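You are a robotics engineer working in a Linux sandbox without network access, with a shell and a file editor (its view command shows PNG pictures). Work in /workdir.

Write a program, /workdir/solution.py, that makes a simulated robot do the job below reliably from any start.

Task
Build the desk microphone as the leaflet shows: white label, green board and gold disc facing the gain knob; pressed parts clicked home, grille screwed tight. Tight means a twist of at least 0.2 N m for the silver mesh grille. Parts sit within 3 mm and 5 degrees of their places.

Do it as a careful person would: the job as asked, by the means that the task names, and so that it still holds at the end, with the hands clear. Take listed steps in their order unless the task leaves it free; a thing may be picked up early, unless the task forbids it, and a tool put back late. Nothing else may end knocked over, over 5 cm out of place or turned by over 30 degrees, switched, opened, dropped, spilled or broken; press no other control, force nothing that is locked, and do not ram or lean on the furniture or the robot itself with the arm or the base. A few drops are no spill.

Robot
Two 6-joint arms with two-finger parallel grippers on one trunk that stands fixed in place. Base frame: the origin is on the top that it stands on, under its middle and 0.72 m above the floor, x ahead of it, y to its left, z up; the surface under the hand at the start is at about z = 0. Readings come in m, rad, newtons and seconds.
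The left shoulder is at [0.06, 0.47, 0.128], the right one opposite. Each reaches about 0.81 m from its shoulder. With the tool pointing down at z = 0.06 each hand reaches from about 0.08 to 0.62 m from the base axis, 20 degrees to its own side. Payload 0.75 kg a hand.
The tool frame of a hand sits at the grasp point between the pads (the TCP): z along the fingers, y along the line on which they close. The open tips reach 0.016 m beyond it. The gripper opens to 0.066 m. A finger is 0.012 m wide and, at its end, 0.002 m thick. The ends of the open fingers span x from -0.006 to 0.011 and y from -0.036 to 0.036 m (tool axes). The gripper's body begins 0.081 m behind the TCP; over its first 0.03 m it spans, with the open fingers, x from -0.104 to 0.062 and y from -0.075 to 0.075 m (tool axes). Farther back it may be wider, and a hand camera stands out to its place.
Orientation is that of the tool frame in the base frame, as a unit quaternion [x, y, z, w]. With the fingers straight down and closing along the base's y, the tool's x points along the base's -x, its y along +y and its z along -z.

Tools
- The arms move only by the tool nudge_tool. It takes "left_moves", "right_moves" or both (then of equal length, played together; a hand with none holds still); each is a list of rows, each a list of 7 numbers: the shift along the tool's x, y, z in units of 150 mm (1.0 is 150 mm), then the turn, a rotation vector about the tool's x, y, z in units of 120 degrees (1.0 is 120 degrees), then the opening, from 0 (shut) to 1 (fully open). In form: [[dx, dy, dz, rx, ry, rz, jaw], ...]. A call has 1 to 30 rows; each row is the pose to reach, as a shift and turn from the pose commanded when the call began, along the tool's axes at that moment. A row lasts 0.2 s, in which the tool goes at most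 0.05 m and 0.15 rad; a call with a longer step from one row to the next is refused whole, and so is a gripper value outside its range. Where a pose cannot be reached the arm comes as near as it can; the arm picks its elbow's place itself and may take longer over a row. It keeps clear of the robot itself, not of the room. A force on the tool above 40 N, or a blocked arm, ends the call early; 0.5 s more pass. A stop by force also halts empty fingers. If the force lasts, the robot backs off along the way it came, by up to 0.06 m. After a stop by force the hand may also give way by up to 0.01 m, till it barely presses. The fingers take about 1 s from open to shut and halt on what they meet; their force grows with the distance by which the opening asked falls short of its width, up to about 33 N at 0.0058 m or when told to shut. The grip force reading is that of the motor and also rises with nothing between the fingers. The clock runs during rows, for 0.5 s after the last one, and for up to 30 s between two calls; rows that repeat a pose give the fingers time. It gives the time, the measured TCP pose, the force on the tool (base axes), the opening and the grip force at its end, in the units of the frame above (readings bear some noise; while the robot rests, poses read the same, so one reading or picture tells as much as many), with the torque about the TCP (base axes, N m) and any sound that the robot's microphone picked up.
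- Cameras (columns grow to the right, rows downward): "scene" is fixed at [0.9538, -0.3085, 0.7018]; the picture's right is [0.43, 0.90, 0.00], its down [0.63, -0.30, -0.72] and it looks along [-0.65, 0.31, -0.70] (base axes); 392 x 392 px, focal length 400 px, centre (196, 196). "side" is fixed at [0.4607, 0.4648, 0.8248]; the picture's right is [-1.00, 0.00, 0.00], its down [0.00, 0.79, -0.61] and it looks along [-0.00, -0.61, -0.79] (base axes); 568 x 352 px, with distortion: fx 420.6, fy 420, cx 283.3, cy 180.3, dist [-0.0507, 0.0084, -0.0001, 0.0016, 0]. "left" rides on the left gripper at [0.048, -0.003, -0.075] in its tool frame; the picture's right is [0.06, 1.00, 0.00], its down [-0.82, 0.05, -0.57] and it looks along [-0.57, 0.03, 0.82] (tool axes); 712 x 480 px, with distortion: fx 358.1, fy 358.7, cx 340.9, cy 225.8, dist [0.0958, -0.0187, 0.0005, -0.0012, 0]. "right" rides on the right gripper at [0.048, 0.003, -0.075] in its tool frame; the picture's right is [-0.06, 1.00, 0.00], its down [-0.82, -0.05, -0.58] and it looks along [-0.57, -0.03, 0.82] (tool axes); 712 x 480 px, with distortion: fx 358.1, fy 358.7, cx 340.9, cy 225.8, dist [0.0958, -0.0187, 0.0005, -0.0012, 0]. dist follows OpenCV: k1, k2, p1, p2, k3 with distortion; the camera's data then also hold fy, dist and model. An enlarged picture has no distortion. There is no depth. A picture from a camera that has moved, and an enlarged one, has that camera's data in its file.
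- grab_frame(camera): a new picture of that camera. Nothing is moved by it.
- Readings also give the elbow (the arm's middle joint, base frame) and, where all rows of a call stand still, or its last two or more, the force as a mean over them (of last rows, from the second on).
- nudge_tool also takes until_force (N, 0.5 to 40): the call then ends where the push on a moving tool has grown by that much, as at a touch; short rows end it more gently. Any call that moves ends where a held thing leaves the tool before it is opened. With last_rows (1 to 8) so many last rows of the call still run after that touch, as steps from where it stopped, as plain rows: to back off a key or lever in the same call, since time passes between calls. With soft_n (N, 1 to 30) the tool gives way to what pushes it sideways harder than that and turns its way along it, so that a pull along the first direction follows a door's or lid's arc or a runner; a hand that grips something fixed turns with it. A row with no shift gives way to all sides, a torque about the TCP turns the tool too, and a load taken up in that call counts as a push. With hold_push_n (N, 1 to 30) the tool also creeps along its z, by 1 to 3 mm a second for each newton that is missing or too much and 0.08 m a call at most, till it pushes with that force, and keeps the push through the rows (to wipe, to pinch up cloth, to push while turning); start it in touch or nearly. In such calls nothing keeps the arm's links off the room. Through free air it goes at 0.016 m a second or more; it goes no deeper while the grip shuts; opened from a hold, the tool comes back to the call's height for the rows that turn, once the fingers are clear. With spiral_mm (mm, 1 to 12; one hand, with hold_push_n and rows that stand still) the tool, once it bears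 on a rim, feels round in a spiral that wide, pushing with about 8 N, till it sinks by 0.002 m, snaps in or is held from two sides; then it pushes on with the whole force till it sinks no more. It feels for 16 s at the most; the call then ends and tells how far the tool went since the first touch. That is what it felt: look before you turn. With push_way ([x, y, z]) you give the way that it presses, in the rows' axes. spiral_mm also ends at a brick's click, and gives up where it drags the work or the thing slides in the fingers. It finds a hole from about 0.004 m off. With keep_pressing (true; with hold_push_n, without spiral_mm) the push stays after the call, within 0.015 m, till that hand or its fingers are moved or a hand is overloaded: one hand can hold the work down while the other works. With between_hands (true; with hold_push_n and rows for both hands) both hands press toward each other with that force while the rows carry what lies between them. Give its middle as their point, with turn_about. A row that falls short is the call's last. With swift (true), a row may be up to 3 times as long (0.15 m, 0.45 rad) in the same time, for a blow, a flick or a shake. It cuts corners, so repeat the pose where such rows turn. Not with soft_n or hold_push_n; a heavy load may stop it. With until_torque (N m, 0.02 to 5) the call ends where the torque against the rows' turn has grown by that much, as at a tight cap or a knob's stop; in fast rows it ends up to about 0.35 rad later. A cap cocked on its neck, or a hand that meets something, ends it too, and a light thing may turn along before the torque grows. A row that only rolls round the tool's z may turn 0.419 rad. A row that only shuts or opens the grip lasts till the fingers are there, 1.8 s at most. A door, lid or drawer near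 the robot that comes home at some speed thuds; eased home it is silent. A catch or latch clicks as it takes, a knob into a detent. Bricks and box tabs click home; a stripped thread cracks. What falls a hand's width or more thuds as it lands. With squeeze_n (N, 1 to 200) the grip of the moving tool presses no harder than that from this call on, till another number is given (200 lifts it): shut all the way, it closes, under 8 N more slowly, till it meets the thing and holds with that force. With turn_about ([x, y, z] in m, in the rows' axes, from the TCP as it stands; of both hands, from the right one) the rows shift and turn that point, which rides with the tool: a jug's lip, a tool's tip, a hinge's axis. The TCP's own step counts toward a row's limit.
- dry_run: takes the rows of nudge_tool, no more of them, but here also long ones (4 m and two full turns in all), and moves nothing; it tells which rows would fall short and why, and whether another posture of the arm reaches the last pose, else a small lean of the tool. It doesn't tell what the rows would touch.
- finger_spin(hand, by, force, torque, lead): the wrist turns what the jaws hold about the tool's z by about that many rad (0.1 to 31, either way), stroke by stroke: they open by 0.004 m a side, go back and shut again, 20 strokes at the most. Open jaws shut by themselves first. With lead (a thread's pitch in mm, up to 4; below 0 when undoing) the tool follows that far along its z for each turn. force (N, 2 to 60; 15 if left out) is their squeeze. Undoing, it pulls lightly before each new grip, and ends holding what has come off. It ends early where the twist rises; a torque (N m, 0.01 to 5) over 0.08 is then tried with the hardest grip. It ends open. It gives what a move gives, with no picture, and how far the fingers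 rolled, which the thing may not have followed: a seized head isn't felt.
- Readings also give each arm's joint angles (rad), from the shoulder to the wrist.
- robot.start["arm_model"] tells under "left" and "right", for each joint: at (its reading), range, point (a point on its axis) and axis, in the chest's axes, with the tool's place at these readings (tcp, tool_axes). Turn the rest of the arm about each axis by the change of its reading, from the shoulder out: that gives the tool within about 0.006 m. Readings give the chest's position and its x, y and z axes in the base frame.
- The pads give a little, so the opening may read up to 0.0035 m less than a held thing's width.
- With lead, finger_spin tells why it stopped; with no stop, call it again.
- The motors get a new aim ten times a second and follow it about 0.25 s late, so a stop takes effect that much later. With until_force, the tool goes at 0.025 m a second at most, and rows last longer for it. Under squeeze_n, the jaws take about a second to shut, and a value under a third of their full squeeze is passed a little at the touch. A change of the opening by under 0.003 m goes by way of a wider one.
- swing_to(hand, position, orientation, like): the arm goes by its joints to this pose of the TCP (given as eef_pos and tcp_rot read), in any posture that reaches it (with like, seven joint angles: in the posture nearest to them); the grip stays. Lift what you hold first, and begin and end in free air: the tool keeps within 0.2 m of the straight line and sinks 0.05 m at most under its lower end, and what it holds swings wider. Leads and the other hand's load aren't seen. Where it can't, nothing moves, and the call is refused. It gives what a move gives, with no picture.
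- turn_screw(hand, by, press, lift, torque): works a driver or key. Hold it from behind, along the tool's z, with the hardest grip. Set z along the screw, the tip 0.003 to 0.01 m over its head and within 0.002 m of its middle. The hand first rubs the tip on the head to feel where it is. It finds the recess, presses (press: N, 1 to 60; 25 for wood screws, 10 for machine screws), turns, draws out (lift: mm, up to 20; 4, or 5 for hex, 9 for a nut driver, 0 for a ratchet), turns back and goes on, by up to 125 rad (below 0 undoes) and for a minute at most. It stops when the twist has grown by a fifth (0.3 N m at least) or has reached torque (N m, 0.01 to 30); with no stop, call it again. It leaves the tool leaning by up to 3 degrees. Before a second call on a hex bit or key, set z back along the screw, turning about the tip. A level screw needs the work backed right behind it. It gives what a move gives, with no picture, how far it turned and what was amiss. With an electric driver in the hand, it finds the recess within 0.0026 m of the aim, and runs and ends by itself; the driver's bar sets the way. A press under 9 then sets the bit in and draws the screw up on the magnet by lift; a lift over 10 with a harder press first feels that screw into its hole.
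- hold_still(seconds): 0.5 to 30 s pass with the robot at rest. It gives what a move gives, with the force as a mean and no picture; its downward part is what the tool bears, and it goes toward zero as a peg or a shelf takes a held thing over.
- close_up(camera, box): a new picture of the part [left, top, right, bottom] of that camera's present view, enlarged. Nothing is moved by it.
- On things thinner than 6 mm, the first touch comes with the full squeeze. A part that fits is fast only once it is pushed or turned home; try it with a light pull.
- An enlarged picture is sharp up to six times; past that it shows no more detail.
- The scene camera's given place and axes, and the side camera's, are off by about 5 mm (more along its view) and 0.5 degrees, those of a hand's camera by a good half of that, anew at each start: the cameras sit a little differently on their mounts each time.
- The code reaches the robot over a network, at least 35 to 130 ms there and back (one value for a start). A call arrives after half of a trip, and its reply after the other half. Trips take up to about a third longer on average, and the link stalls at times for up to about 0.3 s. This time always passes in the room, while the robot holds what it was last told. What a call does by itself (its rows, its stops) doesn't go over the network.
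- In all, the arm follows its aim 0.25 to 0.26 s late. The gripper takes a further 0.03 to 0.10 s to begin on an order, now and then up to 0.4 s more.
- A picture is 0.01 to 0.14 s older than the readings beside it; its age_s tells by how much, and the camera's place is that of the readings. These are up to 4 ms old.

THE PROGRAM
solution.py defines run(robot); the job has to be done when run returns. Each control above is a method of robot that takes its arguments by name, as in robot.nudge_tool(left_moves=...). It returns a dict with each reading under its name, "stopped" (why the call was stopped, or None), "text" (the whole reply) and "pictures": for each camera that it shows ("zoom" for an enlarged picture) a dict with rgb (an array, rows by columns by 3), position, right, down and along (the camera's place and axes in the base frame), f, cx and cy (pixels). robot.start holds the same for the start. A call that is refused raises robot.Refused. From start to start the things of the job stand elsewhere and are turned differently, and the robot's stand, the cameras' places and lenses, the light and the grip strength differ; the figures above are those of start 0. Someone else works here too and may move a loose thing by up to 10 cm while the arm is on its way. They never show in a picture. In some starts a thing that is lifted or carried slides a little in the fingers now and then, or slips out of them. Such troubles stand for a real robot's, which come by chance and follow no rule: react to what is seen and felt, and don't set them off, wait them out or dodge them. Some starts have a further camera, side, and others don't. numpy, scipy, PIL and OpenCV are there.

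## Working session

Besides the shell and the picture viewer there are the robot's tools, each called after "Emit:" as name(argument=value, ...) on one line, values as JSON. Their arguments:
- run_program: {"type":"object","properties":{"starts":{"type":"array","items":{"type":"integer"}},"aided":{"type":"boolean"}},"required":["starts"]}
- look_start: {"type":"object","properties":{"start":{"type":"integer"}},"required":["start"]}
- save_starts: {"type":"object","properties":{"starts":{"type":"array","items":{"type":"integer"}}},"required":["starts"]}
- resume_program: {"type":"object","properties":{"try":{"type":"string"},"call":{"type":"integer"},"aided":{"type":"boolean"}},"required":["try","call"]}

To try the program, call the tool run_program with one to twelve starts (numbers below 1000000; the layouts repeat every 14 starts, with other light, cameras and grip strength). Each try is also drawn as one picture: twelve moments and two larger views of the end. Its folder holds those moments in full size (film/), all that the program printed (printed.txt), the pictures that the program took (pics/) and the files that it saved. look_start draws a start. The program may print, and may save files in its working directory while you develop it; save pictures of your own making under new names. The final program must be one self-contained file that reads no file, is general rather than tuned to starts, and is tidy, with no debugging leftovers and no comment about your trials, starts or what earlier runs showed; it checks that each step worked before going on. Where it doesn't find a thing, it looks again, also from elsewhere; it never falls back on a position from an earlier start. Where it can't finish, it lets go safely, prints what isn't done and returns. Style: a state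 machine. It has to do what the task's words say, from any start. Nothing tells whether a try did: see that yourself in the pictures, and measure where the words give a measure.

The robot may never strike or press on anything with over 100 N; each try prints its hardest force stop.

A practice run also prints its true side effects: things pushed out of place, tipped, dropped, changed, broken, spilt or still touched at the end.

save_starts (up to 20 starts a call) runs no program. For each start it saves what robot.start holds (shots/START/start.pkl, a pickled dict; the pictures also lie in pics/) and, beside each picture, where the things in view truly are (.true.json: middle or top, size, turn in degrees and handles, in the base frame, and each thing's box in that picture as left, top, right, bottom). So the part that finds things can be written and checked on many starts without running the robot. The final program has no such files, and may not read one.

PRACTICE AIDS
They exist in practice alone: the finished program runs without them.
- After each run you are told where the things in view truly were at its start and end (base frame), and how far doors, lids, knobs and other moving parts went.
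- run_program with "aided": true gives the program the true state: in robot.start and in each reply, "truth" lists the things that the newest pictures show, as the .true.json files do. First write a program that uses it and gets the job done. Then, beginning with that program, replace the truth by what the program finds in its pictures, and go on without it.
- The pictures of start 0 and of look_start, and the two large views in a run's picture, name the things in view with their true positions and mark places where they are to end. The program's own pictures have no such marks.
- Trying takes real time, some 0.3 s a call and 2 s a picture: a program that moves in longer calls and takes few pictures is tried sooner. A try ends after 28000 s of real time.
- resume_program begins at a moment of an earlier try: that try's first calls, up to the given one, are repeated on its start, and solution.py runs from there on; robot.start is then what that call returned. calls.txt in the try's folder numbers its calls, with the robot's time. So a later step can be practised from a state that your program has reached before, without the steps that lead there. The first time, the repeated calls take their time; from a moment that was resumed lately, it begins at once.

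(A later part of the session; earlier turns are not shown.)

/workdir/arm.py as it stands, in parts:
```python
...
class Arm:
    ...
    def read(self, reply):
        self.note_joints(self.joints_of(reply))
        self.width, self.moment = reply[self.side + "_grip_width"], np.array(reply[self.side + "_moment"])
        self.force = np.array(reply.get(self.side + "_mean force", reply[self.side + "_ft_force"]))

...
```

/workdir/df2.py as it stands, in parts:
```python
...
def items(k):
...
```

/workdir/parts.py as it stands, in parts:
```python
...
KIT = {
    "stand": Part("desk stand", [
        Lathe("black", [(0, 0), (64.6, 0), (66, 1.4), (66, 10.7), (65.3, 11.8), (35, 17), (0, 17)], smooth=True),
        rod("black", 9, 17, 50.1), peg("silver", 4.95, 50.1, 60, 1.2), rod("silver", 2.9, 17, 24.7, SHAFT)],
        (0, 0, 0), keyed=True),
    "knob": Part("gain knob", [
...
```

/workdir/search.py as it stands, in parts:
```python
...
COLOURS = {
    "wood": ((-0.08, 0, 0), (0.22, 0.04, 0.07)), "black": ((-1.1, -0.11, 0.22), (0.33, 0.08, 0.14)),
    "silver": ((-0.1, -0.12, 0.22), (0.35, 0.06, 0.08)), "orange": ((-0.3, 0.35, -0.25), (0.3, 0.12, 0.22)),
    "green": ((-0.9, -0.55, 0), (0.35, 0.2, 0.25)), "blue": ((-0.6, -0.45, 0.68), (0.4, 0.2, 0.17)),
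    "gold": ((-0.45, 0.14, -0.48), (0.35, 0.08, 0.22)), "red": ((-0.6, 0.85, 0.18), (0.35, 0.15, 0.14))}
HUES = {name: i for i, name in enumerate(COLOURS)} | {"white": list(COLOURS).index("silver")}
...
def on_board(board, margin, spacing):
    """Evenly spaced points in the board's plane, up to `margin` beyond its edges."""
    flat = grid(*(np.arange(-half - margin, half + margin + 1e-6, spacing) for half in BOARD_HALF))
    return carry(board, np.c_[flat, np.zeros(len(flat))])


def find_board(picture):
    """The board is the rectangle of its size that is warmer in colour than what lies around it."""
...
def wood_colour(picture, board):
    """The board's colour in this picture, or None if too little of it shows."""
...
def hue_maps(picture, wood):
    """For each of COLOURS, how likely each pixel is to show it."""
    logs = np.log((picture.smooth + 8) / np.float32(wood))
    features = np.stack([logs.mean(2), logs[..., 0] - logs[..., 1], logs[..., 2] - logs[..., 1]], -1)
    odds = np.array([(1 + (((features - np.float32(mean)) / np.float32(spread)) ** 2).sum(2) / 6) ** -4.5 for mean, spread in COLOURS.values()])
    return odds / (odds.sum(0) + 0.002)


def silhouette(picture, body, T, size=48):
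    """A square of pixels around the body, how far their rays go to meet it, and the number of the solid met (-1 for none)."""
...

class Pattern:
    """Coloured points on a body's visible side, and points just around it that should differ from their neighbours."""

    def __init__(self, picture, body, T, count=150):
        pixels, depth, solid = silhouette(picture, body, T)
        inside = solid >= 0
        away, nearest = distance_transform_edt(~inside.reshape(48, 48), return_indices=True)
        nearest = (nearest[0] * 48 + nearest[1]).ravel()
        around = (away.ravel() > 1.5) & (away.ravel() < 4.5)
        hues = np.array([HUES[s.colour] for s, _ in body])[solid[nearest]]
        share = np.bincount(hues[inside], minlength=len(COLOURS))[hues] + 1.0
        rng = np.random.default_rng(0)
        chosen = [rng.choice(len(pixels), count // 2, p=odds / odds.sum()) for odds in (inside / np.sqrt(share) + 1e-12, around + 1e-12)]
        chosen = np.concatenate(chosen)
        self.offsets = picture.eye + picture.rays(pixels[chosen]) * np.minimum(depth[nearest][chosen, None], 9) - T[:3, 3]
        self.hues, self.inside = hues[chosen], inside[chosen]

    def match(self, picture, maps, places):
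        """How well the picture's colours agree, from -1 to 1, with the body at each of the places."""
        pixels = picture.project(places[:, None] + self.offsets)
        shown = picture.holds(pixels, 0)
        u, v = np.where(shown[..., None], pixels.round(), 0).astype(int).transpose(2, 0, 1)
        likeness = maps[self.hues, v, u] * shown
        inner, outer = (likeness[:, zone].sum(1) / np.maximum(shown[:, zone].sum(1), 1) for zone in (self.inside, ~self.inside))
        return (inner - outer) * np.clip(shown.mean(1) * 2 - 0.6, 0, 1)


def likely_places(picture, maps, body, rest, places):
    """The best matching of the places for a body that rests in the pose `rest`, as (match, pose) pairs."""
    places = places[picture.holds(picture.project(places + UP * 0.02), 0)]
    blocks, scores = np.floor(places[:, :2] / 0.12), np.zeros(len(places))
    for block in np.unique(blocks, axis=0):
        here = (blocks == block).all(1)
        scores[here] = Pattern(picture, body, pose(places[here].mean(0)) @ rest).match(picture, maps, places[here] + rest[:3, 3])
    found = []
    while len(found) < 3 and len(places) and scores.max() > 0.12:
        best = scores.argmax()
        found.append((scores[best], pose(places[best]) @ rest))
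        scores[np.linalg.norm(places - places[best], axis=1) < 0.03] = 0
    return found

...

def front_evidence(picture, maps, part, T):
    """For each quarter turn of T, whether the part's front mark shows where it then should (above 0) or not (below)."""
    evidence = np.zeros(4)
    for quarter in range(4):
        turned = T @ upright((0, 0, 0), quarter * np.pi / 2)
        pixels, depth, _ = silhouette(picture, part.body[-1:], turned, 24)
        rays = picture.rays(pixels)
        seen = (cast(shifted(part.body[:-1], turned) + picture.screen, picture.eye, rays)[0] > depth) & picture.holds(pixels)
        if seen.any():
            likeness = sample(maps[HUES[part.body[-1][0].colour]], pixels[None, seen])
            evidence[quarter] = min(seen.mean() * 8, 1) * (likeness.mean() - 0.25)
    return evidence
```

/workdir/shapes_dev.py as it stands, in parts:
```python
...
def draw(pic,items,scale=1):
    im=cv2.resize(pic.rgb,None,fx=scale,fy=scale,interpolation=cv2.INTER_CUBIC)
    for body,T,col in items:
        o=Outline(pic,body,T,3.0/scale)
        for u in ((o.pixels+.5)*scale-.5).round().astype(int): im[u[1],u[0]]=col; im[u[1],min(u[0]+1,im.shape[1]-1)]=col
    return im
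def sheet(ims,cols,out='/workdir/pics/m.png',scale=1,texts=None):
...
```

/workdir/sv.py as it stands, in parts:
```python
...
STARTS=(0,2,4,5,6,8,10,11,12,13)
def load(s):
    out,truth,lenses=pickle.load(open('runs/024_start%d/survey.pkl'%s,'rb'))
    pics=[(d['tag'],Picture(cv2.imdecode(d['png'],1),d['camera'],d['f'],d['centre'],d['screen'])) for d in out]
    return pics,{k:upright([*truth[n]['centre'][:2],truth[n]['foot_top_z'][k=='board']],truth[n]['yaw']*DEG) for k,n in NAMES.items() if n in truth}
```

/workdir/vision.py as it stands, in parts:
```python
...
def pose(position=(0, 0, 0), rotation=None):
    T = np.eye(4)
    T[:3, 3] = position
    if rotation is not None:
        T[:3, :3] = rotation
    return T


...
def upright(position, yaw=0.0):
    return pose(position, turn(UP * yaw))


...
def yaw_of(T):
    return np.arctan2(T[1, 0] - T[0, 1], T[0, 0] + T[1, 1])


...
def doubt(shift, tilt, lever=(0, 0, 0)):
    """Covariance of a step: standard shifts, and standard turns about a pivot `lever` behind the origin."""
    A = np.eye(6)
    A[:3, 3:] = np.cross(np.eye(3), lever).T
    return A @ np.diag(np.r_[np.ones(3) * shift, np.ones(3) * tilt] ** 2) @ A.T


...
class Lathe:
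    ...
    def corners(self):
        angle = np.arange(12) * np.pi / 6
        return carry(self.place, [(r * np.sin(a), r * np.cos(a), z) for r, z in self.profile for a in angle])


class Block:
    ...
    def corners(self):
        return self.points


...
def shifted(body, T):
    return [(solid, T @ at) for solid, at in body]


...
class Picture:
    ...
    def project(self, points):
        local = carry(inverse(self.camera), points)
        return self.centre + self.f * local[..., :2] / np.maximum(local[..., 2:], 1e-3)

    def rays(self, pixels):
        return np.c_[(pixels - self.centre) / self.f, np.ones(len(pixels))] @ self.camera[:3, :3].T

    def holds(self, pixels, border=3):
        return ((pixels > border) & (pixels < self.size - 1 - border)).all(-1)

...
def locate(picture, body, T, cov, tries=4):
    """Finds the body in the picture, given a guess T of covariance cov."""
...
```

```bash
cd /workdir && cat xp.py && cat solution.py && cat dev.py
```

```text
"""experiment helpers (dev only)"""
from arm import *
import pickle, re
from dev import NAMES, truthd
from shapes_dev import draw
np.set_printoptions(linewidth=200,suppress=True)
U=np.array([MM,MM,MM,DEG,DEG,DEG])
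def fmt(s): return ' '.join('%.1f'%v for v in s/U)
class XRig(Rig):
    def __init__(s,robot): s.n=0; s.truth=truthd(robot.start.get('truth') or []); s.k=0; super().__init__(robot)
    def call(s,name,**k):
        r=super().call(name,**k); s.n+=1
        if r.get('truth'): s.truth.update(truthd(r['truth']))
        if 'left_eef_pos' in r: s.last=r
        return r
    def words(s):
        return ' | '.join(l for l in s.last['text'].split('\n') if not re.match(r'(left|right|chest|time)[_ ]',l))
    def dump(s,tag,pic,items):
        s.k+=1; cv2.imwrite('o%03d_%s.jpg'%(s.n,tag),draw(pic,items)[::-1,::-1,::-1],[1,92])
        pickle.dump(dict(png=cv2.imencode('.png',pic.rgb)[1],camera=pic.camera,f=pic.f,centre=pic.centre,screen=pic.screen,Ts=[i[1] for i in items]),open('o%03d_%s.pkl'%(s.n,tag),'wb'))
    def true(s,k):
        t=s.truth[NAMES[k]]; return upright([*t['centre'][:2],t['foot_top_z'][0]],t['yaw']*DEG)
    def tell(s,k):
        t=s.truth[NAMES[k]]; return '%s %s yaw %s tilt %s z %s'%(k,t['centre'],t['yaw'],t['tilt'],t['foot_top_z'])
def calib(rig,arm):
    body=fingers(arm.width,0); tool=arm.tool
    pic=rig.look(arm.side,carry(tool,[(x,y,z) for x in(0,.01) for y in(-.045,.045) for z in(.016,-.01)]),0.005); pic.screen=[]; tool=arm.tool
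    f=locate(pic,body,tool,doubt(3*MM,.3*DEG,tool[:3,3]-pic.eye)); arm.mount=inverse(f.T)@pic.camera
    print(arm.side,'mount',fmt(step_between(arm.read_mount,arm.mount)),'%.2f'%f.support)
def see(rig,arm,k,T,pos=2*MM,tag='see',learn=True,body=None):
    P=KIT[k]; body=body or P.body; cov=arm.sight_doubt(T[:3,3])+doubt([pos,pos,0],[0,0,1*DEG])
    pic=rig.look(arm.side,corners(shifted(body,T)),0.005+2.5*np.sqrt(np.diag(cov)[:3].max()))
    f=locate(pic,body,T,cov); print(rig.n,tag,k,'sup %.2f n %d'%(f.support,f.count),fmt(step_between(T,f.T)))
    rig.dump(tag+'_'+k,pic,[(body,f.T,(0,255,0))])
    return arm.learn(f.T,T,[pos,pos,0,0,0,DEG if P.keyed else 9]) if learn else f.T
def travel(arm,T,z):
    A=arm.tool; a=raised(A,max(0,z-A[2,3])); b=raised(T,max(0,z-T[2,3]))
    return arm.follow(line(A,a)+line(a,b)+line(b,T))
def park(rig):
    for s,y in(('left',.36),('right',-.4)):
        travel(rig.arms[s],pose((.36,y,.3),hand_frame(0,.4)),0.3)
PAD=np.array([0.0053,0,0.012])
def grasp_pose(T,heading,tilt,height):
    R=hand_frame(heading,tilt); return pose(T[:3,3]+UP*height-R@PAD,R)
def descend(rig,arm,point,height,tol=0.7*MM):
    for i in range(4):
        left=carry(arm.tool,point)[2]-height
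        if left<tol: break
        arm.lower(point,height+(2*MM if left>5*MM else 0)); arm.feel_slack(); print('    lower: left %.1f'%((carry(arm.tool,point)[2]-height)/MM),arm.force,rig.words())
def hover(arm,G,point,lift):
    return arm.tool_at(arm.lowered(arm.joints_for(G,arm.q),point,carry(G,point)[2]+lift))
def trim(rig,arm,G,point,within):
    n=rig.n; m0=arm.miss_below(G,point)[0]; ok=arm.trim(G,point,within); print('    trim',fmt(m0),'->',fmt(arm.miss_below(G,point)[0]),'calls',rig.n-n,ok,'height %.1f'%((carry(arm.tool,point)-carry(G,point))[2]/MM))
def pick(rig,arm,k,heading,tilt,height,z=0.2,jaw=1.0,squeeze=200):
    P=KIT[k]; arm.jaw=jaw
    while True:
        T=rig.true(k); lift=P.height-height+0.015
        travel(arm,raised(grasp_pose(T,heading,tilt,height),lift+0.03)@pose((0,0,-0.02)),z)
        rig.call('grab_frame',camera='scene'); rig.call('grab_frame',camera=arm.side)
        if np.linalg.norm(rig.true(k)-T)>0.003: print('MOVED'); continue
        S=see(rig,arm,k,T,4*MM); T=upright(S[:3,3],yaw_of(S))
        arm.move(hover(arm,grasp_pose(T,heading,tilt,height),PAD,lift),shift=0.012)
        rig.call('grab_frame',camera='scene')
        if np.linalg.norm(rig.true(k)[:3,3]-T[:3,3])>0.012: print('MOVED'); continue
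        break
    S=see(rig,arm,k,T,1*MM,learn=False); T=upright(S[:3,3],yaw_of(S)); G=grasp_pose(T,heading,tilt,height)
    trim(rig,arm,G,PAD,0.5*MM); descend(rig,arm,PAD,carry(G,PAD)[2]); print('  at',fmt(step_between(G,arm.tool)))
    S=see(rig,arm,k,T,1*MM,learn=False)
    arm.set_jaw(0,squeeze_n=squeeze); print('  grip',arm.width,rig.last[arm.side+'_grasp_force'],rig.words())
    H=inverse(arm.tool)@S
    arm.move(raised(arm.tool,0.03),shift=0.01)
    return held(rig,arm,k,H,2*MM,3*DEG)
def held(rig,arm,k,H,pos,rot):
    P=KIT[k]; pic=rig.look(arm.side,corners(shifted(P.body,arm.tool@H)),0.008); T=arm.tool@H
    f=locate(pic,P.body,T,doubt(pos,rot,T[:3,3]-arm.tool[:3,3])); H2=inverse(arm.tool)@f.T
    print(rig.n,'held',k,'sup %.2f n %d'%(f.support,f.count),fmt(step_between(H,H2)),'w',arm.width); rig.dump('held_'+k,pic,[(P.body,f.T,(0,255,0))])
    return H2
def assembly(done): return [b for k in ['stand']+done for b in shifted(KIT[k].body,KIT[k].seat)]
def both(rig,arm,k,H,S,covS,done,rot=1*DEG,tag='both'):
    P=KIT[k]; A=assembly(done); T=arm.tool@H
    pts=np.r_[corners(shifted(P.body,T)),carry(S@P.seat,[(x*.03,y*.03,-.03) for x in(-1,1) for y in(-1,1)])]
    pic=rig.look(arm.side,pts,0.006); T=arm.tool@H; base=pic.screen
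    f=locate(pic,P.body,T,doubt(0.7*MM,rot,T[:3,3]-arm.tool[:3,3])); H2=inverse(arm.tool)@f.T
    pic.screen=base+shifted(P.body,f.T); seat=pose(P.seat[:3,3]); body=shifted(A,inverse(seat))
    g=locate(pic,body,S@seat,covS); S2=g.T@inverse(seat)
    rel=step_between(np.eye(4),inverse(g.T)@f.T)
    if not P.keyed: rel[3:]=np.cross(UP,(inverse(g.T)@f.T)[:3,2])
    print(rig.n,tag,k,'sup %.2f/%d %.2f/%d'%(f.support,f.count,g.support,g.count),'dH',fmt(step_between(H,H2)),'dS',fmt(step_between(S@seat,g.T)),'REL',fmt(rel),'sd',fmt(np.sqrt(np.diag(g.cov))))
    pic.screen=base; rig.dump(tag+'_'+k,pic,[(P.body,f.T,(0,255,0)),(body,g.T,(255,0,255))])
    return H2,S2,g.cov,rel
def goal(arm,k,H,S,gap):
    P=KIT[k]; T=S@P.seat@pose((0,0,gap))
    if not P.keyed: T=T@upright((0,0,0),yaw_of(inverse(T)@arm.tool@H))
    return T@inverse(H)
def align(rig,arm,k,H,S,done,entry,lift=0.008):
    cov=arm.sight_doubt((S@KIT[k].seat)[:3,3])
    H,S,cov,rel=both(rig,arm,k,H,S,cov,done); cov=cov+doubt(0.5*MM,0.3*DEG)
    arm.move(hover(arm,goal(arm,k,H,S,entry),H[:3,3],lift),shift=0.006)
    for i in range(2):
        H,S,cov,rel=both(rig,arm,k,H,S,cov,done); cov=cov+doubt(0.5*MM,0.3*DEG)
        trim(rig,arm,goal(arm,k,H,S,entry),H[:3,3],0.5*MM)
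    return H,S,cov
def press(rig,arm,point,n,rows=5,q=None):
    T=arm.tool; q=arm.q if q is None else q; r=arm.ramp(q+arm.yielding(q,-UP*n,point),rows)
    print(rig.n,'press',n,'moved',fmt(step_between(T@pose(point),arm.tool@pose(point))),'F',arm.force,'w',arm.width,rig.words())

def insert(rig,arm,k,H,done,entry,z,forces=(6,10,14,18,23,28),heading=None):
    S=rig.true('stand'); P=KIT[k]; G=goal(arm,k,H,S,entry+0.025)
    if heading is not None:
        C=S@P.seat; G=C@upright((0,0,0),heading-np.arctan2(G[1,2],G[0,2]))@inverse(C)@G
    travel(arm,G,z)
    H,S,cov=align(rig,arm,k,H,S,done,entry); p=H[:3,3]; seat=(S@P.seat)[2,3]
    descend(rig,arm,p,seat+entry+1*MM); H,S,cov,rel=both(rig,arm,k,H,S,cov+doubt(1*MM,0.5*DEG),done,2*DEG,'entry')
    for i in range(2):
        arm.lower(p,carry(arm.tool,p)[2]-2.5*MM); print('  F',arm.force,rig.words()); H,S,cov,rel=both(rig,arm,k,H,S,cov+doubt(1*MM,0.5*DEG),done,2*DEG,'down')
    while rel[2]>8*MM:
        z0=rel[2]; arm.move(goal(arm,k,H,S,max(rel[2]-0.015,0.004)),shift=0.003); print('  F',arm.force,rig.words()); H,S,cov,rel=both(rig,arm,k,H,S,cov+doubt(1*MM,0.5*DEG),done,2*DEG,'slide')
        if z0-rel[2]<2*MM: break
    for n in forces:
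        press(rig,arm,p,n); snap='snap' in rig.words(); H,S,cov,rel=both(rig,arm,k,H,S,cov+doubt(1*MM,0.5*DEG),done,2*DEG,'pushed'); print('   ',rig.tell(k),rig.tell('stand'))
        if snap: break
    press(rig,arm,p,0)
    arm.set_jaw(1.0); print(rig.words()); arm.move(arm.tool@pose((0,0,-0.02)),shift=0.01); arm.move(raised(arm.tool,0.04)@pose((0,0,-0.03)),shift=0.01); done.append(k)
    see(rig,arm,'stand',S,body=assembly(done),learn=False); print('   ',rig.tell(k),rig.tell('stand'))
def start_arm(rig,side):
    arm=rig.arms[side]; S=rig.true('stand'); rad=np.arctan2(*(S[:3,3]-arm.shoulder)[1::-1])
    travel(arm,grasp_pose(S,rad,25*DEG,0.03)@pose((0.02,0,-0.11 if side=='right' else -0.24)),0.3); calib(rig,arm)
    see(rig,arm,'stand',S,3*MM); return arm,rad
class Resumed:
    def __init__(s,robot,n): s.r=robot; s.start=pickle.load(open('/workdir/shots/%d/start.pkl'%n,'rb'))
    def __getattr__(s,k): return getattr(s.r,k)
def resumed(robot,n):
    rig=XRig(Resumed(robot,n)); rig.truth=truthd(__import__('json').load(open('/workdir/shots/%d/pics/000_scene.true.json'%n))['things'])
    for a in rig.arms.values(): a.read(robot.start); a.slack=np.zeros(6); a.feel_slack()
    return rig
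def start_arm2(rig,side,done,tilt=30):
    arm=rig.arms[side]; S=rig.true('stand'); rad=np.arctan2(*(S[:3,3]-arm.shoulder)[1::-1])
    travel(arm,grasp_pose(S,rad,tilt*DEG,0.15)@pose((0.03,0,-0.1)),0.28); calib(rig,arm)
    see(rig,arm,'stand',S,2*MM,body=assembly(done)); return arm,rad
import sys; sys.path.insert(0,'/workdir')
from xp import *
def run(robot):
    rig=XRig(robot); eye=np.array(rig.lenses['scene']['position']); out=[]
    for arm in rig.arms.values():
        span=arm.tool[:3,3]-arm.shoulder; h=heading_of(span); r=min(np.hypot(*span[:2]),.45)
        at=lambda h,r: pose(arm.shoulder*(1,1,0)+level(h)*r+UP*.35,hand_frame(h,25*DEG))
        arm.move(at(h,r))
        def hiding(h):
            T=at(h,.3); p=np.r_[carry(T,[(0,0,0),(-.1,0,-.1),(0,0,-.2)]),[arm.forward(arm.posture(T)[0])[2][ELBOW]]]
            sh=eye+(p-eye)*(eye[2]/np.maximum(eye[2]-p[:,2:],.02))
            return np.maximum(.5-np.hypot(sh[:,0]-.33,sh[:,1]+.03),0).sum()+.03*abs(h)
        h=min(np.sign(arm.shoulder[1])*np.arange(0,76,15)*DEG,key=hiding); print(arm.side,np.degrees(h),hiding(h))
        arm.track(arm.swing(arm.q,arm.posture(at(h,.3))[0]))
    def keep(tag,pic): out.append(dict(tag=tag,png=cv2.imencode('.png',pic.rgb)[1],camera=pic.camera,f=pic.f,centre=pic.centre,screen=pic.screen))
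    keep('wide',rig.look('scene')); B=rig.true('board')
    for x in(-.255,-.085,.085,.255):
        for y in(-.085,.085): keep('tile',rig.look('scene',carry(B,[(x+i*.085,y+j*.085,z) for i in(-1,1) for j in(-1,1) for z in(0,.08)]),0.02))
    if 'side' in rig.lenses: keep('side',rig.look('side'))
    pickle.dump((out,rig.truth,[{k:v for k,v in p.items() if k!='rgb'} for p in robot.start['pictures'].values()]),open('survey.pkl','wb'))
import numpy as np, pickle
from scipy.spatial.transform import Rotation as Rot
def frame(az, tilt):
    """tool frame: fingers lean by tilt toward azimuth az, camera on the low side"""
    d=np.array([np.cos(az),np.sin(az),0]); up=np.array([0,0,1.])
    z=d*np.sin(tilt)-up*np.cos(tilt); x=-d*np.cos(tilt)-up*np.sin(tilt)
    return np.stack([x,np.cross(z,x),z],1)
class Dev:
    def __init__(s, robot):
        s.robot=robot; s.r=robot.start; s.jaw={'left':1.,'right':1.}; s.log=[]; s.n=0; s.truth=robot.start.get('truth')
    def call(s,name,**k):
        r=getattr(s.robot,name)(**k); s.n+=1
        if 'left_eef_pos' in r: s.r=r
        if r.get('truth'): s.truth=r['truth']
        s.log.append(dict(n=s.n,name=name,args=k,state={a:b for a,b in s.r.items() if a!='pictures'},text=r['text'],truth=r.get('truth'),
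            pics={c:{a:b for a,b in p.items() if a!='rgb'} for c,p in r['pictures'].items()}))
        return r
    def save(s): pickle.dump(s.log,open('log.pkl','wb'))
    def pose(s,h): return np.array(s.r[h+'_eef_pos']),Rot.from_quat(s.r[h+'_tcp_rot']).as_matrix()
    def rel(s,h,dp,dr=(0,0,0),jaw=None,step=0.04,hold=0,**k):
        p,R=s.pose(h)
        if jaw is not None: s.jaw[h]=jaw
        dp=R.T@np.array(dp,float); dr=R.T@np.array(dr,float)
        n=int(max(1,np.ceil(np.linalg.norm(dp)/step),np.ceil(np.linalg.norm(dr)/0.14)))
        rows=[[*(dp*i/n/0.15),*(dr*i/n/np.radians(120)),s.jaw[h]] for i in range(1,n+1)]
        rows+=[rows[-1]]*hold
        return s.call('nudge_tool',**{h+'_moves':[[float(v) for v in r] for r in rows]},**k)
    def go(s,h,p,R=None,it=1,**k):
        for i in range(it):
            p0,R0=s.pose(h)
            r=s.rel(h,np.array(p)-p0,(0,0,0) if R is None else Rot.from_matrix(R@R0.T).as_rotvec(),**k)
        return r
    def show(s,h,tag=''):
        r=s.r; print(s.n,tag,r['time_s'],r[h+'_eef_pos'],r[h+'_tcp_rot'],'F',r[h+'_ft_force'],'M',r[h+'_moment'],'w',r[h+'_grip_width'],r[h+'_grasp_force'],'q',[v for i,v in enumerate(r[h+'_joint angles']) if i!=2],r['stopped'])

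SH={'left':np.array([0.06,0.47,0.128]),'right':np.array([0.06,-0.47,0.128])}
def truthd(t): return {x['name']:x for x in t}
NAMES=dict(stand='microphone desk stand',tube='blue body tube',ring='gold trim ring',foam='red foam windscreen',knob='orange gain knob',mount='black shock mount',chassis='microphone chassis',capsule='gold microphone capsule',grille='silver mesh grille',board='microphone kit board')
def handpts():
    P=[]
    for z in np.linspace(0.016,-0.081,8):
        k=(0.016-z)/0.097
        for sy in(-1,1):
            for x in(-0.006-0.02*k,0.011+0.015*k):
                for y in(0.033,0.036+0.04*k): P.append((x,sy*y,z))
    for z in(-0.081,-0.111):
        for x in np.linspace(-0.104,0.062,8):
            for y in np.linspace(-0.075,0.075,7): P.append((x,y,z))
    for z in (-0.14,-0.17,-0.2):
        for x in(-0.04,0.04):
            for y in(-0.04,0,0.04): P.append((x,y,z))
    return np.array(P)
HP=handpts()
def clearance(p,R,T):
    P=HP@R.T+p; c=P[:,2].min()-0.007
    for k,n in NAMES.items():
        if k=='board' or n not in T: continue
        t=T[n]; r=np.hypot(*(P[:,:2]-t['centre'][:2]).T)-t['size'][0]/2; h=P[:,2]-t['foot_top_z'][1]
        c=min(c,np.maximum(r,h).min())
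    b=T[NAMES['board']]; a=np.radians(b['yaw']); y=(P[:,:2]-b['centre'][:2])@[-np.sin(a),np.cos(a)]
    c=min(c,np.maximum((0.19-y)*0.87+P[:,2]*0.5,P[:,2]-0.265).min())
    c=min(c,np.hypot(P[:,0],P[:,1]).min()-0.07)
    return c
def project(c,P):
    d=np.atleast_2d(P)-c['position']; x=d@c['right']/(d@c['along']); y=d@c['down']/(d@c['along'])
    if 'dist' in c:
        k1,k2,p1,p2,k3=c['dist']; r=x*x+y*y; s=1+k1*r+k2*r*r
        x,y=x*s+2*p1*x*y+p2*(r+2*x*x),y*s+p1*(r+2*y*y)+2*p2*x*y
    return np.stack([c['f']*x+c['cx'],c.get('fy',c['f'])*y+c['cy']],1)
def travel(d,h,p,R,zs=0.2):
    p0,R0=d.pose(h)
    if p0[2]<zs-0.01: d.go(h,[p0[0],p0[1],zs],R0)
    d.go(h,[p[0],p[1],max(zs,p[2])],R)
    d.go(h,p,R); d.go(h,p,R)
```

```bash
cd /workdir && cat sv.py t12.py shapes_dev.py mont.py; cat shots/0/pics/000_scene.true.json | head -c 2500; ls runs; cat runs/024_start0/printed.txt; cat runs/024_start0/calls.txt | head -30
```

```text
from xp import *
from shapes_dev import sheet
STARTS=(0,2,4,5,6,8,10,11,12,13)
def load(s):
    out,truth,lenses=pickle.load(open('runs/024_start%d/survey.pkl'%s,'rb'))
    pics=[(d['tag'],Picture(cv2.imdecode(d['png'],1),d['camera'],d['f'],d['centre'],d['screen'])) for d in out]
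    return pics,{k:upright([*truth[n]['centre'][:2],truth[n]['foot_top_z'][k=='board']],truth[n]['yaw']*DEG) for k,n in NAMES.items() if n in truth}
from sv import *
import time
for s in STARTS:
    pics,T=load(s); wide=pics[0][1]; t0=time.time(); B=find_board(wide); Bs=find_board(pics[-1][1]) if pics[-1][0]=='side' else None
    e=lambda B: 'None' if B is None else '%.0f %.0f %.1f'%(*(B-T['board'])[:2,3]/MM,wrap(2*(yaw_of(B)-yaw_of(T['board'])))/2/DEG)
    wood=wood_colour(wide,B); views=[(p,hue_maps(p,wood)) for t,p in pics if t!='side']; places=on_board(B,0.02,0.004); t1=time.time(); row=[]; ev=[]
    for k,P in KIT.items():
        c=sorted([x for p,m in views for x in likely_places(p,m,P.body,upright((0,0,0),yaw_of(B)),places)],key=lambda x:-x[0])
        good=[x for x in c if np.linalg.norm((x[1]-T[k])[:2,3])<.02]; bad=[x for x in c if np.linalg.norm((x[1]-T[k])[:2,3])>=.03]
        row.append('%s %.2f/%.2f'%(k[:3],good[0][0] if good else 0,bad[0][0] if bad else 0))
        if P.keyed:
            p,m=min(views[1:],key=lambda v:np.linalg.norm(v[0].project(T[k][:3,3]+UP*P.height/2)-196)); f=locate(p,P.body,T[k],doubt([6*MM,6*MM,.1*MM],[.001,.001,.03]))
            ev.append(' '.join('%.1f'%v for v in front_evidence(p,m,P,f.T)))
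    print(s,'board',e(B),'| side',e(Bs),'t %.1f %.1f'%(t1-t0,time.time()-t1),' '.join(row)); print('      ',' | '.join(ev))
from vision import *
FACE=lambda z: pose((0,0,z*MM),turn((np.pi/2,0,0)))   # local z -> -y (front)
D0=dict(
 stand=dict(R=66,h=12,c=1.0,rp=9,hp=50,pw=5,H=60,pc=1,sy=40,sr=3,sh=21),
 knob=dict(R=8.8,hs=12.8,rt=8,ht=13.7,rc=6.8,H=14),
 mount=dict(R=29,ri=25.5,z0=12,H=32,rh=16,hh=18,pw=5,ph=28,pc=1,l0=15,l1=29,la=32),
 chassis=dict(R=23,hc=26,rs=20,hs=31,fx=17,fy=4,f0=80,rf=20,f1=90.5,rt=19,f2=92,pw=5,H=98,pc=1),
 tube=dict(R=23.5,ri=21,H=50),
 ring=dict(R=24.5,ri=21.5,H=10),
 capsule=dict(bw=9,bh=10,R=15,t=5,zc=25,rg=13,tg=5.5),
 grille=dict(R=23.5,m0=11,m1=50,rt=20.5,H=57,c0=51),
 foam=dict(R=29,h1=45,r2=26,h2=52.5,r3=18,H=57),
)
class A:
    def __init__(s,d): s.__dict__.update(d)
def build(k,d):
    d=A(d)
    if k=='stand': S=[Lathe('black',[(0,0),(d.R,0),(d.R,d.h-d.c),(d.R-d.c,d.h),(0,d.h)],smooth=True),rod('black',d.rp,d.h,d.hp),peg('silver',d.pw,d.hp,d.H,d.pc),rod('silver',d.sr,d.h,d.sh,pose((0,-d.sy*MM,0)))]
    if k=='knob': S=[Lathe('orange',[(0,0),(d.R,0),(d.R,d.hs),(d.rt,d.ht),(0,d.ht)],smooth=True),Lathe('silver',[(d.rc,d.H),(0,d.H)])]
    if k=='mount': S=[sleeve('black',d.ri,d.R,d.z0,d.H),rod('black',d.rh,0,d.hh),peg('silver',d.pw,d.hh,d.ph,d.pc),Lathe('white',[(d.R+.1,d.l0),(d.R+.1,d.l1)],arc=d.la*DEG)]
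    if k=='chassis': S=[rod('black',d.R,0,d.hc),rod('silver',d.rs,d.hc,d.hs),box('silver',(-d.fx,d.fx),(-d.fy,d.fy),(d.hs,d.f0)),Lathe('silver',[(0,d.f0),(d.rf,d.f0),(d.rf,d.f1),(d.rt,d.f2),(0,d.f2)]),peg('silver',d.pw,d.f2,d.H,d.pc)]
    if k=='tube': S=[sleeve('blue',d.ri,d.R,0,d.H)]
    if k=='ring': S=[sleeve('gold',d.ri,d.R,0,d.H)]
    if k=='capsule': S=[box('white',(-d.bw,d.bw),(-d.bw,d.bw),(0,d.bh)),rod('black',d.R,-d.t,d.t,FACE(d.zc)),Lathe('gold',[(d.rg,d.tg),(0,d.tg)],FACE(d.zc))]
    if k=='grille': S=[Lathe('silver',[(0,0),(d.R,0),(d.R,d.c0),(d.rt,d.H),(0,d.H)])]
    if k=='foam': S=[Lathe('red',[(0,0),(d.R,0),(d.R,d.h1),(d.r2,d.h2),(d.r3,d.H),(0,d.H)],smooth=True)]
    if k=='board': S=[box('wood',(-300,300),(-150,150),(-7,0))]
    return placed(S,np.eye(4))
LAY=dict(stand=(0,.04),tube=(-.235,-.04),ring=(.14,-.04),foam=(.235,-.04),knob=(-.13,-.04),mount=(-.14,.06),chassis=(-.235,.06),capsule=(.14,.06),grille=(.235,.06),board=(0,0))
def fingers(w,grow=1.5):
    out=[]
    for s in(-1,1):
        h=w/MM/2
        out.append(Block('black',[(x,s*y,z) for xs,ys,z in (((-6-grow,11+grow),(h-grow,h+3+grow),16+grow),((-25,25),(h-grow,h+55),-81)) for x in xs for y in ys]))
    return out
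def tool_of(st,h): return pose(st[h+'_eef_pos'],Rotation.from_quat(st[h+'_tcp_rot']).as_matrix())
def topic(c,rgb,screen=()):
    u,_,v=np.linalg.svd(np.c_[c['right'],c['down'],c['along']]); cam=pose(c['position'],u@v)
    if 'dist' in c:
        K=np.array([[c['f'],0,c['cx']-.5],[0,c['fy'],c['cy']-.5],[0,0,1]]); K2=K.copy(); K2[1,1]=c['f']
        rgb=cv2.undistort(rgb,K,np.array(c['dist']),None,K2)
    return Picture(rgb,cam,c['f'],(c['cx']-.5,c['cy']-.5),screen)
def draw(pic,items,scale=1):
    im=cv2.resize(pic.rgb,None,fx=scale,fy=scale,interpolation=cv2.INTER_CUBIC)
    for body,T,col in items:
        o=Outline(pic,body,T,3.0/scale)
        for u in ((o.pixels+.5)*scale-.5).round().astype(int): im[u[1],u[0]]=col; im[u[1],min(u[0]+1,im.shape[1]-1)]=col
    return im
def sheet(ims,cols,out='/workdir/pics/m.png',scale=1,texts=None):
    h=max(i.shape[0] for i in ims); w=max(i.shape[1] for i in ims)
    W=np.zeros((h*((len(ims)+cols-1)//cols),w*cols,3),np.uint8)
    for i,im in enumerate(ims):
        im=np.ascontiguousarray(im)
        if texts: cv2.putText(im,texts[i],(4,16),0,0.55,(255,0,255),2)
        W[h*(i//cols):h*(i//cols)+im.shape[0],w*(i%cols):w*(i%cols)+im.shape[1]]=im
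    if scale!=1: W=cv2.resize(W,None,fx=scale,fy=scale,interpolation=cv2.INTER_AREA)
    cv2.imwrite(out,W[:,:,::-1])
import sys, glob
from PIL import Image, ImageDraw
def mont(fs, cols, out='pics/m.png', scale=1.0, label=True):
    ims=[Image.open(f).convert('RGB') for f in fs]
    w=int(max(i.width for i in ims)*scale); h=int(max(i.height for i in ims)*scale)
    W=Image.new('RGB',(w*cols,h*((len(ims)+cols-1)//cols)))
    for i,im in enumerate(ims):
        im=im.resize((int(im.width*scale),int(im.height*scale)),Image.LANCZOS)
        if label: ImageDraw.Draw(im).text((3,3),fs[i].split('/')[-1],fill=(255,0,255))
        W.paste(im,(w*(i%cols),h*(i//cols)))
    W.save(out)
if __name__=='__main__':
    mont(sys.argv[3:], int(sys.argv[1]), scale=float(sys.argv[2]))
{"time_s": 0.0, "things": [{"name": "microphone desk stand", "centre": [0.36, -0.074, 0.037], "size": [0.132, 0.132, 0.06], "yaw": 136.0, "tilt": 0, "foot_top_z": [0.007, 0.067], "box": [154, 197, 211, 241]}, {"name": "blue body tube", "centre": [0.584, -0.18, 0.032], "size": [0.047, 0.047, 0.05], "yaw": 136.0, "tilt": 0, "foot_top_z": [0.007, 0.057], "box": [165, 291, 191, 327]}, {"name": "gold trim ring", "centre": [0.315, 0.081, 0.012], "size": [0.049, 0.049, 0.01], "yaw": 136.0, "tilt": 0, "foot_top_z": [0.007, 0.017], "box": [222, 179, 241, 195]}, {"name": "red foam windscreen", "centre": [0.247, 0.148, 0.036], "size": [0.058, 0.058, 0.057], "yaw": 136.0, "tilt": 0, "foot_top_z": [0.007, 0.064], "box": [230, 145, 253, 173]}, {"name": "orange gain knob", "centre": [0.509, -0.107, 0.014], "size": [0.018, 0.018, 0.014], "yaw": 136.0, "tilt": 0, "foot_top_z": [0.007, 0.021], "box": [192, 265, 201, 276]}, {"name": "black shock mount", "centre": [0.446, -0.186, 0.023], "size": [0.058, 0.058, 0.032], "yaw": 136.0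, "tilt": 0, "foot_top_z": [0.007, 0.039], "box": [136, 243, 164, 271]}, {"name": "microphone chassis", "centre": [0.514, -0.252, 0.056], "size": [0.046, 0.046, 0.098], "yaw": 136.0, "tilt": 0, "foot_top_z": [0.007, 0.105], "box": [115, 266, 143, 310]}, {"name": "gold microphone capsule", "centre": [0.246, 0.01, 0.027], "size": [0.03, 0.018, 0.04], "yaw": 136.0, "tilt": 0, "foot_top_z": [0.007, 0.047], "box": [190, 167, 199, 183]}, {"name": "silver mesh grille", "centre": [0.178, 0.076, 0.036], "size": [0.047, 0.047, 0.057], "yaw": 136.0, "tilt": 0, "foot_top_z": [0.007, 0.064], "box": [197, 137, 214, 164]}, {"name": "leaflet", "centre": [0.2, -0.284, 0.133], "size": [0.42, 0.193, 0.265], "yaw": 129.0, "tilt": 0, "foot_top_z": [0.0, 0.265], "box": [0, 68, 155, 285]}, {"name": "microphone kit board", "centre": [0.388, -0.045, 0.004], "size": [0.6, 0.3, 0.007], "yaw": 136.0, "tilt": 0, "foot_top_z": [0.0, 0.007], "box": [75, 139, 285, 367]}]}002_start2
003_start13
004_start0
005_start0
005_start13
006_start13
007_start0
007_start13
007_start5
008_start13
009_start13
010_start0
010_start13
011_start13
012_start13
013_start0
013_start13
014_start13
015_start13
016_start13
017_start13
018_start13
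019_start13
020_start13
021_start13
022_start13
023_start13
024_start0
024_start10
024_start11
024_start12
024_start13
024_start2
024_start4
024_start5
024_start6
024_start8
left 0.0 0.0
right -0.0 0.0
1 3.5 s nudge_tool
2 7.5 s nudge_tool
3 10.8 s nudge_tool
4 14.0 s nudge_tool
5 14.3 s close_up
6 14.4 s close_up
7 14.5 s close_up
8 14.6 s close_up
9 14.8 s close_up
10 14.9 s close_up
11 15.0 s close_up
12 15.1 s close_up
13 15.2 s close_up
14 15.3 s close_up
```

View /workdir/start0/pics/000_scene.png

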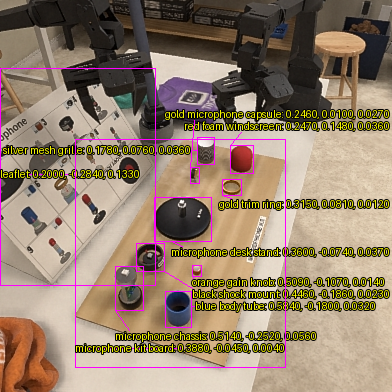

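```bash
cd /workdir && python3 - <<'EOF'
import re
s=open('search.py').read()
a=s.index('class Pattern:'); b=s.index('def front_evidence')
new='''class Pattern:
    """Coloured points on a body's visible side, and points just around it that should differ from their neighbours."""

    def __init__(self, picture, body, T, count=80):
        pixels, depth, solid = silhouette(picture, body, T)
        inside = solid >= 0
        away, nearest = distance_transform_edt(~inside.reshape(48, 48), return_indices=True)
        nearest = (nearest[0] * 48 + nearest[1]).ravel()
        around = (away.ravel() > 1.5) & (away.ravel() < 4.5)
        hues = np.array([HUES[s.colour] for s, _ in body])[solid[nearest]]
        share = np.bincount(hues[inside], minlength=len(COLOURS))[hues] + 1.0
        rng = np.random.default_rng(0)
        chosen = np.concatenate([rng.choice(len(pixels), count, p=odds / odds.sum()) for odds in (inside / np.sqrt(share) + 1e-12, around + 1e-12)])
        self.offsets = picture.eye + picture.rays(pixels[chosen]) * np.minimum(depth[nearest][chosen, None], 9) - T[:3, 3]
        self.hues, inside = hues[chosen], inside[chosen]
        self.zones = np.array([inside & (self.hues == hue) for hue in np.unique(self.hues[inside])] + [~inside], np.float32).T

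    def match(self, picture, maps, places):
        """How well the picture's colours agree, from 0 to 1, with the body at each of the places."""
        pixels = picture.project(places[:, None] + self.offsets)
        shown = picture.holds(pixels, 0)
        u, v = np.where(shown[..., None], pixels.round(), 0).astype(int).transpose(2, 0, 1)
        likeness = (maps[self.hues, v, u] * shown) @ self.zones / np.maximum(shown @ self.zones, 1)
        inner = np.exp(np.log(likeness[:, :-1] + 0.01) @ self.zones[:, :-1].sum(0) / max(self.zones[:, :-1].sum(), 1))
        return inner * (1 - likeness[:, -1]) * np.clip(shown.mean(1) * 2 - 0.6, 0, 1)


def likely_places(picture, maps, body, rest, places, count=3):
    """The best matching of the places for a body that rests in the pose `rest`, as (match, pose) pairs."""
    places = places[picture.holds(picture.project(places + UP * 0.02), 0)]
    blocks, scores = np.floor(places[:, :2] / 0.12), np.zeros(len(places))
    for block in np.unique(blocks, axis=0):
        here = (blocks == block).all(1)
        scores[here] = Pattern(picture, body, pose(places[here].mean(0)) @ rest).match(picture, maps, places[here] + rest[:3, 3])
    found = []
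    while len(found) < count and len(places) and scores.max() > 0.06:
        best = scores.argmax()
        found.append((scores[best], pose(places[best]) @ rest))
        scores[np.linalg.norm(places - places[best], axis=1) < 0.02] = 0
    return found


def colour_match(picture, maps, body, T):
    return Pattern(picture, body, T, 200).match(picture, maps, T[None, :3, 3])[0]


def blank(picture, maps, body):
    """Wipes from the colour maps what the body covers."""
    mask = np.zeros(maps.shape[1:], np.uint8)
    for piece in body:
        outline = np.clip(picture.project(corners([piece])), -3000, 3000).round().astype(np.int32)
        cv2.fillConvexPoly(mask, cv2.convexHull(outline), 1)
    maps[:, mask > 0] = 0


'''
open('search.py','w').write(s[:a]+new+s[b:])
EOF
cat > t12.py <<'EOF'
from sv import *
import time
for s in STARTS:
    pics,T=load(s); wide=pics[0][1]; t0=time.time(); B=find_board(wide)
    wood=wood_colour(wide,B); views=[(p,hue_maps(p,wood)) for t,p in pics if t=='tile']; t1=time.time(); row=[]
    for k,P in sorted(KIT.items(),key=lambda kv:-kv[1].radius**2*kv[1].height):
        places=on_board(B,0.02,np.clip(min(P.radius,P.height)/5,0.002,0.005))
        c=sorted([x for p,m in views for x in likely_places(p,m,P.body,upright((0,0,0),yaw_of(B)),places)],key=lambda x:-x[0])
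        good=[x for x in c if np.linalg.norm((x[1]-T[k])[:2,3])<.022][:1]; bad=[x for x in c if np.linalg.norm((x[1]-T[k])[:2,3])>=.03][:1]
        def ver(x):
            p,m=min(views,key=lambda v:np.linalg.norm(v[0].project(x[1][:3,3]+UP*P.height/2)-196)); f=locate(p,P.body,x[1],doubt([3*MM,3*MM,.1*MM],[.001,.001,.03]))
            return f,'%2.0f,%2.0f,%2.0f'%(x[0]*100,f.support*100,colour_match(p,m,P.body,f.T)*100)
        row.append('%s %s/%s'%(k[:3],ver(good[0])[1] if good else '--,--,--',ver(bad[0])[1] if bad else '--,--,--'))
        if good:
            f=ver(good[0])[0]
            for p,m in views: blank(p,m,shifted(P.body,f.T))
    print('%2d'%s,'%.0f'%(time.time()-t1),' '.join(row))
EOF
python3 t12.py
```

```text
 0 10 sta 80,56,81/48, 6,34 cha 59,44,59/25,17,24 foa 95,80,96/39, 3,21 gri --,--,--/50, 6,37 mou 66,64,69/37,15,31 tub 77,55,77/35,14,21 cap 62,51,56/17,19,15 rin 73,64,73/29, 7,23 kno 78,59,80/21, 4,10
 2 8 sta 79,71,67/40,10,51 cha 59,53,58/30, 8,14 foa 94,81,99/34, 6,29 gri 63,51,60/50, 4,38 mou 61,68,67/21, 6,19 tub 77,63,80/36, 8,28 cap 69,59,76/ 8,34,10 rin 82,66,83/20, 4,11 kno 67,61,80/16, 2, 9
 4 8 sta 83,75,83/34, 5,33 cha 56,57,61/56,28,49 foa 98,81,99/30, 4,23 gri 71,49,69/50, 9,32 mou 55,63,58/25, 9, 3 tub 73,64,70/29, 5,17 cap 67,66,70/17,36, 6 rin 85,51,86/22, 6,15 kno 72,56,75/17, 3,11
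 5 10 sta 85,77,85/43,77,85 cha 64,48,66/37,15,19 foa 94,82,97/37, 3,26 gri 73,49,69/53, 2,33 mou 65,58,71/26, 6,21 tub 72,55,67/26, 7,18 cap 69,49,64/10,45, 6 rin 80,58,83/22, 5,17 kno 71,50,75/17, 2,11
 6 10 sta 81,44,65/46, 2,33 cha 54,46,49/32,21,22 foa 97,70,95/38, 3,45 gri 64,37,64/46, 5,34 mou 68,56,69/25,12,14 tub 80,49,82/35,15,18 cap 65,51,71/ 9,16, 7 rin 76,57,77/19, 4,15 kno 74,57,78/15, 4,10
 8 9 sta 83,72,85/48, 6,51 cha 29,52,57/52,30,54 foa 97,83,97/51, 3,39 gri 72,49,75/49, 6,26 mou 64,62,63/25, 8,13 tub 64,62,60/28, 4,20 cap 54,64,75/14,17, 8 rin 81,51,85/21, 3,16 kno 72,54,79/17, 3, 9
10 8 sta 83,68,81/41, 6,40 cha 61,49,63/35,19,24 foa 98,78,98/32, 1,29 gri 64,43,61/57, 6,34 mou 66,64,67/24,14,14 tub 77,57,79/28, 5,10 cap 74,53,72/10,42, 7 rin 78,61,82/21, 3,14 kno 67,58,78/13, 2, 9
11 8 sta 80,74,74/37, 6,28 cha 68,49,83/33, 2,16 foa 98,82,100/46, 4,38 gri 69,57,64/46, 3,20 mou 56,59,57/29, 6,23 tub 64,66,94/17, 3,12 cap 48,56,50/12,43, 8 rin 80,57,83/22, 6,19 kno 61,51,78/32, 5,11
12 9 sta 84,75,83/36, 7,36 cha 75,48,74/51,21,29 foa 97,82,98/39, 1,28 gri 69,54,67/48, 7,28 mou 62,60,64/24, 9,15 tub 66,57,58/21, 4,11 cap 63,62,56/12,20, 8 rin 82,55,86/21, 5, 9 kno 71,42,72/16,26,12
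13 9 sta 82,46,80/34, 3,25 cha 66,46,61/31,10,23 foa 96,68,96/ 9,44, 4 gri 65,43,64/57, 6,37 mou 74,59,69/25, 6,12 tub 73,51,77/31, 7,14 cap 74,50,72/ 9,16, 7 rin 78,53,81/24, 5,18 kno 69,57,79/14, 3,10
```

```bash
cd /workdir && cat > t13.py <<'EOF'
from sv import *
pics,T=load(0); wide=pics[0][1]; B=find_board(wide); wood=wood_colour(wide,B); ims=[]
P=KIT['grille']
for t,p in pics:
    if t=='tile' and p.holds(p.project(T['grille'][:3,3]+UP*.03)):
        m=hue_maps(p,wood); ims+=[draw(p,[(P.body,T['grille'],(0,255,0))]),np.dstack([m[0],m[2],m[1]]).__mul__(255).astype(np.uint8)]
        print(likely_places(p,m,P.body,np.eye(4),on_board(B,.02,.005)), colour_match(p,m,P.body,T['grille']))
sheet(ims,2)
EOF
python3 t13.py | grep -v '^ '
```

```text
[(np.float64(0.41141153909265993), array([[1.        , 0.        , 0.        , 0.30372656],
[(np.float64(0.4436190128326416), array([[ 1.       ,  0.       ,  0.       ,  0.3330051],
[(np.float64(0.48672592639923096), array([[1.        , 0.        , 0.        , 0.1179583 ],
```

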